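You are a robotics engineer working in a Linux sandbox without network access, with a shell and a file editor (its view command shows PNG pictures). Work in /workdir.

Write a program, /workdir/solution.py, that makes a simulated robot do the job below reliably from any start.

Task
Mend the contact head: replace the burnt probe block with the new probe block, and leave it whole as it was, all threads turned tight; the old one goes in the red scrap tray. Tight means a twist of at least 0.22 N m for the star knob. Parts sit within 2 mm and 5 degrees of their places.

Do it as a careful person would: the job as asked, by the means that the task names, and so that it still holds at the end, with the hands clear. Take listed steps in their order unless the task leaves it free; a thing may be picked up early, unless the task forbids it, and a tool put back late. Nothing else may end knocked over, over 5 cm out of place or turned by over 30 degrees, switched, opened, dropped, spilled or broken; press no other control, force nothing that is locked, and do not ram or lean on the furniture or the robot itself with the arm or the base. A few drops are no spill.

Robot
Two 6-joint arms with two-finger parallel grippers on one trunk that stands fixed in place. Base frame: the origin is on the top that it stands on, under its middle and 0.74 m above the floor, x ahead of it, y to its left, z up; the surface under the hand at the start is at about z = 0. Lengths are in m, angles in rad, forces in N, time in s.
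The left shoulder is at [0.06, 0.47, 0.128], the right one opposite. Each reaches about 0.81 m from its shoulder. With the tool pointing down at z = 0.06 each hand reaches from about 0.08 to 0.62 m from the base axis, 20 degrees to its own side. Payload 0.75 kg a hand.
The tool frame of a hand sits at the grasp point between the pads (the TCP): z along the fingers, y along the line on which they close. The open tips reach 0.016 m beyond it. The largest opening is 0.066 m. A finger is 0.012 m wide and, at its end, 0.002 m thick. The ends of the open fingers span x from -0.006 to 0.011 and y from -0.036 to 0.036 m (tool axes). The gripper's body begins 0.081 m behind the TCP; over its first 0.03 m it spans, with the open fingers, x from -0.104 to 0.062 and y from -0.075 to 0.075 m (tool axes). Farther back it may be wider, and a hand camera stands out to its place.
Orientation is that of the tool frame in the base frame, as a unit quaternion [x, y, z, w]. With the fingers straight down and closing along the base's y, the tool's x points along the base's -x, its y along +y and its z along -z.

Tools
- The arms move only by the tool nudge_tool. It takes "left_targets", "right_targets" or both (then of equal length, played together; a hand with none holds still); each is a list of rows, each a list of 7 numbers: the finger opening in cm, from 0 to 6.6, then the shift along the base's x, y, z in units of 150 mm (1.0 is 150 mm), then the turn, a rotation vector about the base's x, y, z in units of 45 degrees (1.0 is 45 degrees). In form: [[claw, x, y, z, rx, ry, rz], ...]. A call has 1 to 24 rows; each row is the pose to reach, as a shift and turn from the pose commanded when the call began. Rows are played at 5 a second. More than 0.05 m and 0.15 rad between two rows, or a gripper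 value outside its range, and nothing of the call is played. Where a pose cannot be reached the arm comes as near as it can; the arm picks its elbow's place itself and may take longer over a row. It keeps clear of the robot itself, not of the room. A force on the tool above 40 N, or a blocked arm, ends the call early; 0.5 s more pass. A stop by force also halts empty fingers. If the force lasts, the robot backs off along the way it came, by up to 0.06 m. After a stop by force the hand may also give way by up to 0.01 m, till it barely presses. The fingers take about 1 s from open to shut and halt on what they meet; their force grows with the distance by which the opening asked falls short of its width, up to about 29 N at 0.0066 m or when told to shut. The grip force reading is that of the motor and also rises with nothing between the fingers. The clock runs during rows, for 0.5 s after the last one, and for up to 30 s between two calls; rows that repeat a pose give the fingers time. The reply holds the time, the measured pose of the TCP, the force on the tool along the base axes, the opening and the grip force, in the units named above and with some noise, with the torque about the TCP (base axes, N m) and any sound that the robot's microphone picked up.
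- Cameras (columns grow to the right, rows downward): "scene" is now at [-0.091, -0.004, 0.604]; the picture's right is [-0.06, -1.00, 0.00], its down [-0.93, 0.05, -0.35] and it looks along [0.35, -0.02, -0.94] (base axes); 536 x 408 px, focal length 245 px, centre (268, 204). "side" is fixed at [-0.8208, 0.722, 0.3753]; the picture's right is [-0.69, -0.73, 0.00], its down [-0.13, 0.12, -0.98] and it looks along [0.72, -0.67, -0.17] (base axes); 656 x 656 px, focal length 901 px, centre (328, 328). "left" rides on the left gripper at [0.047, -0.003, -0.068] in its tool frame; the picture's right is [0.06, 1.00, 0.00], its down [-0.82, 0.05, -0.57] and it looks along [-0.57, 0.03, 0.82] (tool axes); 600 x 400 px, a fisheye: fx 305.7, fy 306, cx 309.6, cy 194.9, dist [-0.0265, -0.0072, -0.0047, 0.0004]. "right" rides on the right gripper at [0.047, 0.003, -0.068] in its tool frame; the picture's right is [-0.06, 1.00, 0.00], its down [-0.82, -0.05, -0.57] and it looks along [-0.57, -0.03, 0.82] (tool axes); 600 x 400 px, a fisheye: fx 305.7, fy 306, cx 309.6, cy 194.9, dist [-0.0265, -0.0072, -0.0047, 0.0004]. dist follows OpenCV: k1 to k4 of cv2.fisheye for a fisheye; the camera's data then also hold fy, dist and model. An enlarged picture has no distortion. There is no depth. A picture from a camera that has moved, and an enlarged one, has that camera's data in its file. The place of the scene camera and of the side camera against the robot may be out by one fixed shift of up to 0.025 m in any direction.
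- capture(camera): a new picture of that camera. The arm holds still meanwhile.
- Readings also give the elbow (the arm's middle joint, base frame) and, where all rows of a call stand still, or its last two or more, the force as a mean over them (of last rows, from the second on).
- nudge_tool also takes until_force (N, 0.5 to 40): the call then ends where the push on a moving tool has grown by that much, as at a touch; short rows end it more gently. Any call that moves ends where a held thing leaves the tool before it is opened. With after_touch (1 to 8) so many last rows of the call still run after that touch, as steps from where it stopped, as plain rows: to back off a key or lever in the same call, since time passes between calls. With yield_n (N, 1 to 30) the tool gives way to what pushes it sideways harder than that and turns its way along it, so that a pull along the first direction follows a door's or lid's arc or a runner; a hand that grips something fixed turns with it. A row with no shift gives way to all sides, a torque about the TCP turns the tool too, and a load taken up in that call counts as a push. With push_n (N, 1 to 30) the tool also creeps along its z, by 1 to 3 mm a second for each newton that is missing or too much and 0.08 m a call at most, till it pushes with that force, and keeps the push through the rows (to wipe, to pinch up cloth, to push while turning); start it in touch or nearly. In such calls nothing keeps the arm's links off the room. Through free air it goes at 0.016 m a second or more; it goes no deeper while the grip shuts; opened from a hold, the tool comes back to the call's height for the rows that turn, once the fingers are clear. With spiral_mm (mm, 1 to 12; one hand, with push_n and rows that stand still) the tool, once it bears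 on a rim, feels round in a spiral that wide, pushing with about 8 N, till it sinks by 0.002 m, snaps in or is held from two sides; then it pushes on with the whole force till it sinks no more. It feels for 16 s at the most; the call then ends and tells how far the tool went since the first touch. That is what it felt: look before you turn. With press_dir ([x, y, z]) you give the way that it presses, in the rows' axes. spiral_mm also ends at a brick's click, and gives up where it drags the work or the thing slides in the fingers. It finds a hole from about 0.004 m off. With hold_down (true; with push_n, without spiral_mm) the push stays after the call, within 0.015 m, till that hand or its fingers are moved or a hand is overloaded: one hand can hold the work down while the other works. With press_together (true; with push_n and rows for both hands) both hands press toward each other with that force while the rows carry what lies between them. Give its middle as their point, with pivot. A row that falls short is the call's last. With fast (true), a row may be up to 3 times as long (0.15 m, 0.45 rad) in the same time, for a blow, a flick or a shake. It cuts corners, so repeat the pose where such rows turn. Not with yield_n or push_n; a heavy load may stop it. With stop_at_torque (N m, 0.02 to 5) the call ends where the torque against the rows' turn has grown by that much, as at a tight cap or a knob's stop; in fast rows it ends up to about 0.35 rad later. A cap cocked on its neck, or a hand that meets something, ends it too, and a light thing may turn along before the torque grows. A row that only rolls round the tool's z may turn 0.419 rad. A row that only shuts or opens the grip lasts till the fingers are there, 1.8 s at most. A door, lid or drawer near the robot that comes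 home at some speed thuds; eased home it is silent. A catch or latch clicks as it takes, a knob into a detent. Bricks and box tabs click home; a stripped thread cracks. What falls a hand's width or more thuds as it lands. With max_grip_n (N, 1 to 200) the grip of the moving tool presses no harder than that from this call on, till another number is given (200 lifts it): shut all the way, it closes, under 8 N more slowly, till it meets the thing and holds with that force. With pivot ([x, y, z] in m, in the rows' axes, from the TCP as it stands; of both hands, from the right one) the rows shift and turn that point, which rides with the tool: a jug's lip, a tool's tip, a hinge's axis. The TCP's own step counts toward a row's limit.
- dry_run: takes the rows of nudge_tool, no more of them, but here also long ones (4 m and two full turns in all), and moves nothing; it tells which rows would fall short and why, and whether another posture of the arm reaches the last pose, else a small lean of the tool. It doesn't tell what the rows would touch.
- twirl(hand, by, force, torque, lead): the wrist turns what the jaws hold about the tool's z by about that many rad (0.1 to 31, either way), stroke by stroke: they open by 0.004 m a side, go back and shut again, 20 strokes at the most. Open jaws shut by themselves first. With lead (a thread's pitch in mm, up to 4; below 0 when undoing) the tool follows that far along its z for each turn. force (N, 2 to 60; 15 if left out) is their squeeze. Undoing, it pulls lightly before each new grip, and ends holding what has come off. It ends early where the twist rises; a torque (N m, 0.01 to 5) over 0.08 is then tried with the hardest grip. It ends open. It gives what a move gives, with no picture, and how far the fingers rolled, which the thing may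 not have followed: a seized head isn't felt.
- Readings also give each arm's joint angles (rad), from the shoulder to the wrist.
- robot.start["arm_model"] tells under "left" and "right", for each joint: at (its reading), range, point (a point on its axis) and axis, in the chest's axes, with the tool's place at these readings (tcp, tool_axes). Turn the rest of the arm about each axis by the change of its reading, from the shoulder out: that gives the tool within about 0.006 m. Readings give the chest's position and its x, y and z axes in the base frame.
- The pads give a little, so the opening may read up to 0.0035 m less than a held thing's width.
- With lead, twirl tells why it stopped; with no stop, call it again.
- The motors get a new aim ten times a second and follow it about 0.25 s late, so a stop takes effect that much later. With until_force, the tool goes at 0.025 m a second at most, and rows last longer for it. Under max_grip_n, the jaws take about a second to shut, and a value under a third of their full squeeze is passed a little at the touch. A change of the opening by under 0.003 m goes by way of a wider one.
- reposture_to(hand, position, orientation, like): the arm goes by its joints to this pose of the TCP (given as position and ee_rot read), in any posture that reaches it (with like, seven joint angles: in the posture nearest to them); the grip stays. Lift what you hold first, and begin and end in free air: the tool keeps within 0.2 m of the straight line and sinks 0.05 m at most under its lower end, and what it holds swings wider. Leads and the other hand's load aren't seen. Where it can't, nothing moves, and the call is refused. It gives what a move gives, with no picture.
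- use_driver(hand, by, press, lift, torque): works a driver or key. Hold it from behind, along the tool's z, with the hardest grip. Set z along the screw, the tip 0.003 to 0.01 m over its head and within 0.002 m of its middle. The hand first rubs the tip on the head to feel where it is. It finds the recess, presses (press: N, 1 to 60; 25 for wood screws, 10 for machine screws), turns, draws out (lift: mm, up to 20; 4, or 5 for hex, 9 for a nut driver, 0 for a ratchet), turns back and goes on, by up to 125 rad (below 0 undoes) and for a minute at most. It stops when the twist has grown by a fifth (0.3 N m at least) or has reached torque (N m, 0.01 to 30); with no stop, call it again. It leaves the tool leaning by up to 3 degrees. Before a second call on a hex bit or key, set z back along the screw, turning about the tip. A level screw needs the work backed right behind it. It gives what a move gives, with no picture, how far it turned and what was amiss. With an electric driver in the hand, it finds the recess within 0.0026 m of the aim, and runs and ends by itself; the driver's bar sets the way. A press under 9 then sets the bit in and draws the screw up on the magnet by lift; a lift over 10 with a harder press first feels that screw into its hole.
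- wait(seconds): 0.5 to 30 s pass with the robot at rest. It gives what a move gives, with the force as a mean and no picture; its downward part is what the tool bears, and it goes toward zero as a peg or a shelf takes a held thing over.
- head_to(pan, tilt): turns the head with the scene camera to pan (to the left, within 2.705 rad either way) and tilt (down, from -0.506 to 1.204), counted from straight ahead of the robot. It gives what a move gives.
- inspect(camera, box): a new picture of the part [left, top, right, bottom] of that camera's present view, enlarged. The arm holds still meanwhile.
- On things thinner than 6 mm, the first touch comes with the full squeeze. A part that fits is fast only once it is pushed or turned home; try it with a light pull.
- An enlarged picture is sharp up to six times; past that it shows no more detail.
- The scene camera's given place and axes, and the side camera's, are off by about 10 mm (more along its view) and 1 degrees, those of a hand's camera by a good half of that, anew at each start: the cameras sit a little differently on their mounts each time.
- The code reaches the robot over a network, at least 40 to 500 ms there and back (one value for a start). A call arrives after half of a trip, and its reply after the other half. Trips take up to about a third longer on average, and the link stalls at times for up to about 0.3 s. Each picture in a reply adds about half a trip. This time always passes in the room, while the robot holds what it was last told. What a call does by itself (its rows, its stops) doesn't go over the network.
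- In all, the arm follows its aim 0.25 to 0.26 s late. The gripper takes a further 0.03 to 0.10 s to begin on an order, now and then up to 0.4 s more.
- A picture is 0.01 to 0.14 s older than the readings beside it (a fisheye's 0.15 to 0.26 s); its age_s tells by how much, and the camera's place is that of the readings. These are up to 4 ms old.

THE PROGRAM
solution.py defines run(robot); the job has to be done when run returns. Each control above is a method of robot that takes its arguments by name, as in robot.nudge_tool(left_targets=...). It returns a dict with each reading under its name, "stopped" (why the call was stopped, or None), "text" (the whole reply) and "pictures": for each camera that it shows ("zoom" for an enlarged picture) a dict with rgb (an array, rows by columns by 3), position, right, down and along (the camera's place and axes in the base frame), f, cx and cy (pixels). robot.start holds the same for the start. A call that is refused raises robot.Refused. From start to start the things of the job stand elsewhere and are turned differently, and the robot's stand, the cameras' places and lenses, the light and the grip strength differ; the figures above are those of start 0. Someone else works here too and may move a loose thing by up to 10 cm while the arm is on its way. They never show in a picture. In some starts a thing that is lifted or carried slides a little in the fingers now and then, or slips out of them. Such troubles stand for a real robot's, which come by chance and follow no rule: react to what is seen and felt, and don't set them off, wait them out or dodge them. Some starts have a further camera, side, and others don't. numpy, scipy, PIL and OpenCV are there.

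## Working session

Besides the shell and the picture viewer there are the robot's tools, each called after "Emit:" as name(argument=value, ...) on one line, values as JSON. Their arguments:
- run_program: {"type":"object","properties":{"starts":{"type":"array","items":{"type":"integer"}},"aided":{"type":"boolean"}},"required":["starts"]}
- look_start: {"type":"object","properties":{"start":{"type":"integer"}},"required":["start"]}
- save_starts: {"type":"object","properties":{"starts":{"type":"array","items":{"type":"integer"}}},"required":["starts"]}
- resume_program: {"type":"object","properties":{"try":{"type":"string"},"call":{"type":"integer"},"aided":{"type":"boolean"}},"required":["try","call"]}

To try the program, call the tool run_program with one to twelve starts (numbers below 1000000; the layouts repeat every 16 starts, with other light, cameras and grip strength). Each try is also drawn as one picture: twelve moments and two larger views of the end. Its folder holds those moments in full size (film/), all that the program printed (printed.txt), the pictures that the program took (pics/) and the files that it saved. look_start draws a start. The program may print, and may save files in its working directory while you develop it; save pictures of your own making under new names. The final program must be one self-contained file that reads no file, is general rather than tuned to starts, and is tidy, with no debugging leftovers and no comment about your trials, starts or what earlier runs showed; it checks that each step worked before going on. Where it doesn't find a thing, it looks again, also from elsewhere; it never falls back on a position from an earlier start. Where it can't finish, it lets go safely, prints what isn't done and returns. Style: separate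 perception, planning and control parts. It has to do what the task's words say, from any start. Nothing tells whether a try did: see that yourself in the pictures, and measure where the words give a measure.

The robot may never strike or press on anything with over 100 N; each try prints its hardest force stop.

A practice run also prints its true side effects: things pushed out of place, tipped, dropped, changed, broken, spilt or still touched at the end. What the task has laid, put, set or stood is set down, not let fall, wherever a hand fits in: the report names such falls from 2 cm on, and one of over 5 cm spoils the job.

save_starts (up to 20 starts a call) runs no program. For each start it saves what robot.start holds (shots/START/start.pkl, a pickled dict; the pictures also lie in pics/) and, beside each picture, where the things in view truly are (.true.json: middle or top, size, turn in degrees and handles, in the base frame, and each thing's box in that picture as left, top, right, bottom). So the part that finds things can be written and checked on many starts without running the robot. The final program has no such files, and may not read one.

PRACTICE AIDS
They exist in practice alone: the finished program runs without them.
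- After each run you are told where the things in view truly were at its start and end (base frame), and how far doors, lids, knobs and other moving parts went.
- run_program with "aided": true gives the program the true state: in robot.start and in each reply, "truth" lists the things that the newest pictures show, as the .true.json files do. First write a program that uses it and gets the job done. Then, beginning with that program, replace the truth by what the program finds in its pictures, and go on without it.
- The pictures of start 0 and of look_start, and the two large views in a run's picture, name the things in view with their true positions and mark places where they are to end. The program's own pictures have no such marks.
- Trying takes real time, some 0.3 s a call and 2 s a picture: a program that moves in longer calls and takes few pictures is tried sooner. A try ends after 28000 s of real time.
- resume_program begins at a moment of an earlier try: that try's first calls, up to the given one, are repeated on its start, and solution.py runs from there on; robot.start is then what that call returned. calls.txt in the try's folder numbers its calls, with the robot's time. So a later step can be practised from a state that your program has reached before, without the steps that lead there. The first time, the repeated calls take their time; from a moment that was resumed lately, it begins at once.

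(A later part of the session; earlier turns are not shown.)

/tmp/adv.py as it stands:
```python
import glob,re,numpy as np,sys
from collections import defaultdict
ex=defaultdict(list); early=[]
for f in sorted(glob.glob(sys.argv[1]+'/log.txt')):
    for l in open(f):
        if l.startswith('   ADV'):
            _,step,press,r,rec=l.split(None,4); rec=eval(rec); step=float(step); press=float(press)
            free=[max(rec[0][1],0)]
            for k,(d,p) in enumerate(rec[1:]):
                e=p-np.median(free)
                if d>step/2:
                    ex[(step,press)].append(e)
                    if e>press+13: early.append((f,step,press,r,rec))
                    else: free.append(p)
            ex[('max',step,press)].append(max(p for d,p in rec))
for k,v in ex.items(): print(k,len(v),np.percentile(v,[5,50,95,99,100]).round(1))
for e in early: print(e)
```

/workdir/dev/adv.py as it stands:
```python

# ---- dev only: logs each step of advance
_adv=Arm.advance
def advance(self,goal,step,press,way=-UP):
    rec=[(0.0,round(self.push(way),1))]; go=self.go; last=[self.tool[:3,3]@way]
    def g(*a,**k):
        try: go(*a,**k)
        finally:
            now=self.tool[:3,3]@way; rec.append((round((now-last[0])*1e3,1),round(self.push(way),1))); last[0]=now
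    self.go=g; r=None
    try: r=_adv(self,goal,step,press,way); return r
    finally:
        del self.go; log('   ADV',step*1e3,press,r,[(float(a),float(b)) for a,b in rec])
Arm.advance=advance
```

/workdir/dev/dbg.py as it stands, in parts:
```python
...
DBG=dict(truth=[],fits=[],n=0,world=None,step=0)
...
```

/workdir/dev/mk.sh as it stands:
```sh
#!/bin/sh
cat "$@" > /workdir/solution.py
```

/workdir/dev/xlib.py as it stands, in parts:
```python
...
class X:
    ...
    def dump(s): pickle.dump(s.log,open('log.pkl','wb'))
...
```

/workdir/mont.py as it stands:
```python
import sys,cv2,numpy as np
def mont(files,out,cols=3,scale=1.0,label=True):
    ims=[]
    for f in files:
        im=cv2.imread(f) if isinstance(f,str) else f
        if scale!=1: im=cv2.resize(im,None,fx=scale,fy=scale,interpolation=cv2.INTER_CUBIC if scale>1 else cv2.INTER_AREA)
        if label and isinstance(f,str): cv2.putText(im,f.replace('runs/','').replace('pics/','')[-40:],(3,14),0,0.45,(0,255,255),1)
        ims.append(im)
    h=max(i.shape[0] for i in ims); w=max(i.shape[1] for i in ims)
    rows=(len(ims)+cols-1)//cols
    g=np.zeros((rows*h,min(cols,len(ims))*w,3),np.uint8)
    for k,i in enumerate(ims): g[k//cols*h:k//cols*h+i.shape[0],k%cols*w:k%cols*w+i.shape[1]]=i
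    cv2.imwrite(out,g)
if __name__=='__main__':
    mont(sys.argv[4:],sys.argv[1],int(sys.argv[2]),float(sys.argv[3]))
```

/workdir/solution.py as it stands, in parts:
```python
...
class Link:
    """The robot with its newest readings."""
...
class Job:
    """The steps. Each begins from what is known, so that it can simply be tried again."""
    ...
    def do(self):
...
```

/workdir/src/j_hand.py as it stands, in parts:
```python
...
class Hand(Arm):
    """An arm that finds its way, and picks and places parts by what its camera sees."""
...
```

Emit:
run_program(starts=[30000,30001,30002,30003,30004,30005,30006,30007,30008,30009])

```text
start 30000: the program ran to its end; ended at 754 s after 626 calls; force stops 0; side effects: none; picture: runs/048_start30000/film.png
truly, at the start (base frame, m): new probe block middle [0.03, -0.282, 0.017], turned -54.0 degrees; clamp bar middle [0.18, -0.077, 0.054], turned -90.0 degrees; star knob middle [0.18, -0.074, 0.073], turned -90.0 degrees; burnt probe block middle [0.18, -0.022, 0.051], turned -90.0 degrees; scrap tray top [0.175, 0.2, 0.004], turned -90.0 degrees; leaflet middle [0.424, -0.088, 0.133], turned -80.0 degrees; red scrap tray middle [0.175, 0.2, 0.018], turned -90.0 degrees
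truly, at the end (base frame, m): new probe block middle [0.18, -0.022, 0.051], turned -90.0 degrees; clamp bar middle [0.18, -0.077, 0.054], turned -90.0 degrees; star knob middle [0.18, -0.074, 0.072], turned 56.0 degrees; burnt probe block middle [0.176, 0.2, 0.021], turned -89.0 degrees; scrap tray top [0.175, 0.2, 0.004], turned -90.0 degrees; red scrap tray middle [0.175, 0.2, 0.018], turned -90.0 degrees; leaflet middle [0.424, -0.088, 0.133], turned -80.0 degrees
the star knob is tight at about 0.46 N m
the contact head is mended

start 30001: the program ran to its end; ended at 997 s after 680 calls; force stops 0; side effects: none; picture: runs/048_start30001/film.png
truly, at the start (base frame, m): new probe block middle [0.116, -0.343, 0.017], turned 132.0 degrees; clamp bar middle [0.13, -0.077, 0.054], turned -90.0 degrees; star knob middle [0.13, -0.074, 0.073], turned -90.0 degrees; burnt probe block middle [0.13, -0.022, 0.051], turned -90.0 degrees; scrap tray top [0.125, 0.2, 0.004], turned -90.0 degrees; red scrap tray middle [0.125, 0.2, 0.018], turned -90.0 degrees
truly, at the end (base frame, m): new probe block middle [0.13, -0.022, 0.051], turned -90.0 degrees; clamp bar middle [0.13, -0.077, 0.054], turned -90.0 degrees; star knob middle [0.13, -0.074, 0.072], turned 96.0 degrees; burnt probe block middle [0.129, 0.199, 0.021], turned -89.0 degrees; scrap tray top [0.125, 0.2, 0.004], turned -90.0 degrees; red scrap tray middle [0.125, 0.2, 0.018], turned -90.0 degrees; leaflet middle [0.406, 0.054, 0.133], turned -95.0 degrees
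the star knob is tight at about 0.39 N m
the contact head is mended

start 30002: the program ran to its end; ended at 694 s after 659 calls; force stops 0; side effects: none; picture: runs/048_start30002/film.png
truly, at the start (base frame, m): new probe block middle [0.269, -0.108, 0.017], turned 34.0 degrees; clamp bar middle [0.18, -0.077, 0.054], turned -90.0 degrees; star knob middle [0.18, -0.074, 0.073], turned -90.0 degrees; burnt probe block middle [0.18, -0.022, 0.051], turned -90.0 degrees; scrap tray top [0.175, 0.2, 0.004], turned -90.0 degrees; leaflet middle [0.45, 0.044, 0.133], turned -85.0 degrees; red scrap tray middle [0.175, 0.2, 0.018], turned -90.0 degrees
truly, at the end (base frame, m): new probe block middle [0.18, -0.022, 0.051], turned -90.0 degrees; clamp bar middle [0.18, -0.077, 0.054], turned -90.0 degrees; star knob middle [0.18, -0.074, 0.072], turned 113.0 degrees; burnt probe block middle [0.176, 0.197, 0.021], turned -92.0 degrees; scrap tray top [0.175, 0.2, 0.004], turned -90.0 degrees; red scrap tray middle [0.175, 0.2, 0.018], turned -90.0 degrees
the burnt probe block slipped out of the fingers
the star knob is tight at about 0.46 N m
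the contact head is mended

start 30003: the program ran to its end; ended at 701 s after 634 calls; force stops 0; side effects: none; picture: runs/048_start30003/film.png
truly, at the start (base frame, m): new probe block middle [0.068, -0.131, 0.017], turned -171.0 degrees; clamp bar middle [0.13, -0.027, 0.054], turned -90.0 degrees; star knob middle [0.13, -0.024, 0.073], turned -90.0 degrees; burnt probe block middle [0.13, 0.028, 0.051], turned -90.0 degrees; scrap tray top [0.125, 0.25, 0.004], turned -90.0 degrees; leaflet middle [0.346, -0.005, 0.133], turned -86.0 degrees; red scrap tray middle [0.125, 0.25, 0.018], turned -90.0 degrees
truly, at the end (base frame, m): new probe block middle [0.13, 0.028, 0.051], turned -90.0 degrees; clamp bar middle [0.13, -0.027, 0.054], turned -90.0 degrees; star knob middle [0.13, -0.024, 0.072], turned 113.0 degrees; burnt probe block middle [0.127, 0.25, 0.021], turned -89.0 degrees; scrap tray top [0.125, 0.25, 0.004], turned -90.0 degrees; red scrap tray middle [0.125, 0.25, 0.018], turned -90.0 degrees; leaflet middle [0.346, -0.005, 0.133], turned -86.0 degrees
the star knob is tight at about 0.47 N m
the contact head is mended

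start 30004: the program ran to its end; ended at 980 s after 671 calls; force stops 0; side effects: none; picture: runs/048_start30004/film.png
truly, at the start (base frame, m): new probe block middle [0.154, -0.125, 0.017], turned 175.0 degrees; clamp bar middle [0.18, -0.027, 0.054], turned -90.0 degrees; star knob middle [0.18, -0.024, 0.073], turned -90.0 degrees; burnt probe block middle [0.18, 0.028, 0.051], turned -90.0 degrees; scrap tray top [0.175, 0.25, 0.004], turned -90.0 degrees; leaflet middle [0.501, -0.021, 0.133], turned -96.0 degrees; red scrap tray middle [0.175, 0.25, 0.018], turned -90.0 degrees
truly, at the end (base frame, m): new probe block middle [0.18, 0.028, 0.051], turned -90.0 degrees; clamp bar middle [0.179, -0.027, 0.054], turned -90.0 degrees; star knob middle [0.18, -0.024, 0.072], turned -180.0 degrees; burnt probe block middle [0.178, 0.251, 0.021], turned -88.0 degrees; scrap tray top [0.175, 0.25, 0.004], turned -90.0 degrees; red scrap tray middle [0.175, 0.25, 0.018], turned -90.0 degrees
the clamp bar is not where it was
the star knob is tight at about 0.39 N m
the contact head is mended

start 30005: the program ran to its end; ended at 777 s after 632 calls; force stops 0; side effects: none; picture: runs/048_start30005/film.png
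truly, at the start (base frame, m): new probe block middle [0.163, -0.257, 0.017], turned -5.0 degrees; clamp bar middle [0.18, -0.077, 0.054], turned -90.0 degrees; star knob middle [0.18, -0.074, 0.073], turned -90.0 degrees; burnt probe block middle [0.18, -0.022, 0.051], turned -90.0 degrees; scrap tray top [0.175, 0.2, 0.004], turned -90.0 degrees; leaflet middle [0.47, -0.019, 0.133], turned -94.0 degrees; red scrap tray middle [0.175, 0.2, 0.018], turned -90.0 degrees
truly, at the end (base frame, m): new probe block middle [0.18, -0.022, 0.051], turned -90.0 degrees; clamp bar middle [0.18, -0.077, 0.054], turned -90.0 degrees; star knob middle [0.18, -0.074, 0.072], turned 176.0 degrees; burnt probe block middle [0.175, 0.199, 0.021], turned -90.0 degrees; scrap tray top [0.175, 0.2, 0.004], turned -90.0 degrees; red scrap tray middle [0.175, 0.2, 0.018], turned -90.0 degrees
the new probe block is not where it was
the star knob is tight at about 0.43 N m
the contact head is mended

start 30006: the program ran to its end; ended at 830 s after 639 calls; force stops 0; side effects: none; picture: runs/048_start30006/film.png
truly, at the start (base frame, m): new probe block middle [0.304, -0.006, 0.017], turned -11.0 degrees; clamp bar middle [0.18, -0.077, 0.054], turned -90.0 degrees; star knob middle [0.18, -0.074, 0.073], turned -90.0 degrees; burnt probe block middle [0.18, -0.022, 0.051], turned -90.0 degrees; scrap tray top [0.175, 0.2, 0.004], turned -90.0 degrees; leaflet middle [0.484, -0.122, 0.133], turned -87.0 degrees; red scrap tray middle [0.175, 0.2, 0.018], turned -90.0 degrees
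truly, at the end (base frame, m): new probe block middle [0.18, -0.022, 0.051], turned -90.0 degrees; clamp bar middle [0.18, -0.077, 0.054], turned -90.0 degrees; star knob middle [0.18, -0.074, 0.072], turned 64.0 degrees; burnt probe block middle [0.175, 0.199, 0.021], turned -89.0 degrees; scrap tray top [0.175, 0.2, 0.004], turned -90.0 degrees; red scrap tray middle [0.175, 0.2, 0.018], turned -90.0 degrees; leaflet middle [0.484, -0.122, 0.133], turned -87.0 degrees
the star knob is tight at about 0.42 N m
the contact head is mended

start 30007: the program ran to its end; ended at 741 s after 683 calls; force stops 0; side effects: none; picture: runs/048_start30007/film.png
truly, at the start (base frame, m): new probe block middle [0.055, -0.232, 0.017], turned -66.0 degrees; clamp bar middle [0.18, -0.077, 0.054], turned -90.0 degrees; star knob middle [0.18, -0.074, 0.073], turned -90.0 degrees; burnt probe block middle [0.18, -0.022, 0.051], turned -90.0 degrees; scrap tray top [0.175, 0.2, 0.004], turned -90.0 degrees; leaflet middle [0.45, -0.127, 0.133], turned -77.0 degrees; red scrap tray middle [0.175, 0.2, 0.018], turned -90.0 degrees
truly, at the end (base frame, m): new probe block middle [0.18, -0.022, 0.051], turned -90.0 degrees; clamp bar middle [0.18, -0.077, 0.054], turned -90.0 degrees; star knob middle [0.18, -0.074, 0.072], turned 105.0 degrees; burnt probe block middle [0.176, 0.2, 0.021], turned -90.0 degrees; scrap tray top [0.175, 0.2, 0.004], turned -90.0 degrees; red scrap tray middle [0.175, 0.2, 0.018], turned -90.0 degrees; leaflet middle [0.45, -0.127, 0.133], turned -77.0 degrees
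the new probe block slipped out of the fingers
the clamp bar is not where it was
the star knob is tight at about 0.55 N m
the contact head is mended

start 30008: the program ran to its end; ended at 3685 s after 3788 calls; force stops 1, the hardest at 42 N; side effects: none; picture: runs/048_start30008/film.png
truly, at the start (base frame, m): new probe block middle [0.103, -0.296, 0.017], turned -143.0 degrees; clamp bar middle [0.18, -0.077, 0.054], turned -90.0 degrees; star knob middle [0.18, -0.074, 0.073], turned -90.0 degrees; burnt probe block middle [0.18, -0.022, 0.051], turned -90.0 degrees; scrap tray top [0.175, 0.2, 0.004], turned -90.0 degrees; leaflet middle [0.475, -0.08, 0.133], turned -83.0 degrees; red scrap tray middle [0.175, 0.2, 0.018], turned -90.0 degrees
truly, at the end (base frame, m): new probe block middle [0.18, -0.022, 0.051], turned -90.0 degrees; clamp bar middle [0.18, -0.077, 0.054], turned -90.0 degrees; star knob middle [0.3, -0.104, 0.013], turned 108.0 degrees; burnt probe block middle [0.176, 0.199, 0.021], turned -89.0 degrees; scrap tray top [0.175, 0.2, 0.004], turned -90.0 degrees; red scrap tray middle [0.175, 0.2, 0.018], turned -90.0 degrees; leaflet middle [0.479, -0.078, 0.133], turned -82.0 degrees
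the right arm was stopped: stopped in row 12 (right hand): the arm was blocked (hand on something outside); the commanded pose is now the measured one
the right arm was stopped: stopped in row 12 (right hand): the arm was blocked (hand on something outside); the commanded pose is now the measured one
the right arm was stopped: stopped in row 1 (right hand): the held thing left the tool; the commanded pose is now the measured one
the right arm was stopped: stopped in row 12 (right hand): the arm was blocked; the commanded pose is now the measured one
the right arm was stopped: stopped in row 3 (right hand): the held thing left the tool; the commanded pose is now the measured one
the star knob is not where it was
the star knob slipped out of the fingers
the right arm was stopped: stopped in row 1 (right hand): the force on the tool passed its limit at 42 N (the readings are from after the stop); the commanded pose is now the measured one
the star knob is not where it was
the star knob is not in its seat
the star knob is not in its seat
the star knob slipped out of the fingers
the star knob is not where it was
the star knob slipped out of the fingers
the star knob slipped out of the fingers
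the star knob slipped out of the fingers
the star knob is not in its seat
not done: screw on the star knob; check the head

start 30009: the program ran to its end; ended at 770 s after 625 calls; force stops 0; side effects: none; picture: runs/048_start30009/film.png
truly, at the start (base frame, m): new probe block middle [0.066, -0.182, 0.017], turned 173.0 degrees; clamp bar middle [0.18, -0.077, 0.054], turned -90.0 degrees; star knob middle [0.18, -0.074, 0.073], turned -90.0 degrees; burnt probe block middle [0.18, -0.022, 0.051], turned -90.0 degrees; scrap tray top [0.175, 0.2, 0.004], turned -90.0 degrees; leaflet middle [0.424, -0.177, 0.133], turned -96.0 degrees; red scrap tray middle [0.175, 0.2, 0.018], turned -90.0 degrees
truly, at the end (base frame, m): new probe block middle [0.18, -0.022, 0.051], turned -90.0 degrees; clamp bar middle [0.18, -0.077, 0.054], turned -90.0 degrees; star knob middle [0.18, -0.074, 0.072], turned 112.0 degrees; burnt probe block middle [0.177, 0.203, 0.021], turned -90.0 degrees; scrap tray top [0.175, 0.2, 0.004], turned -90.0 degrees; leaflet middle [0.424, -0.177, 0.133], turned -96.0 degrees; red scrap tray middle [0.175, 0.2, 0.018], turned -90.0 degrees
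the star knob is tight at about 0.48 N m
the contact head is mended
```

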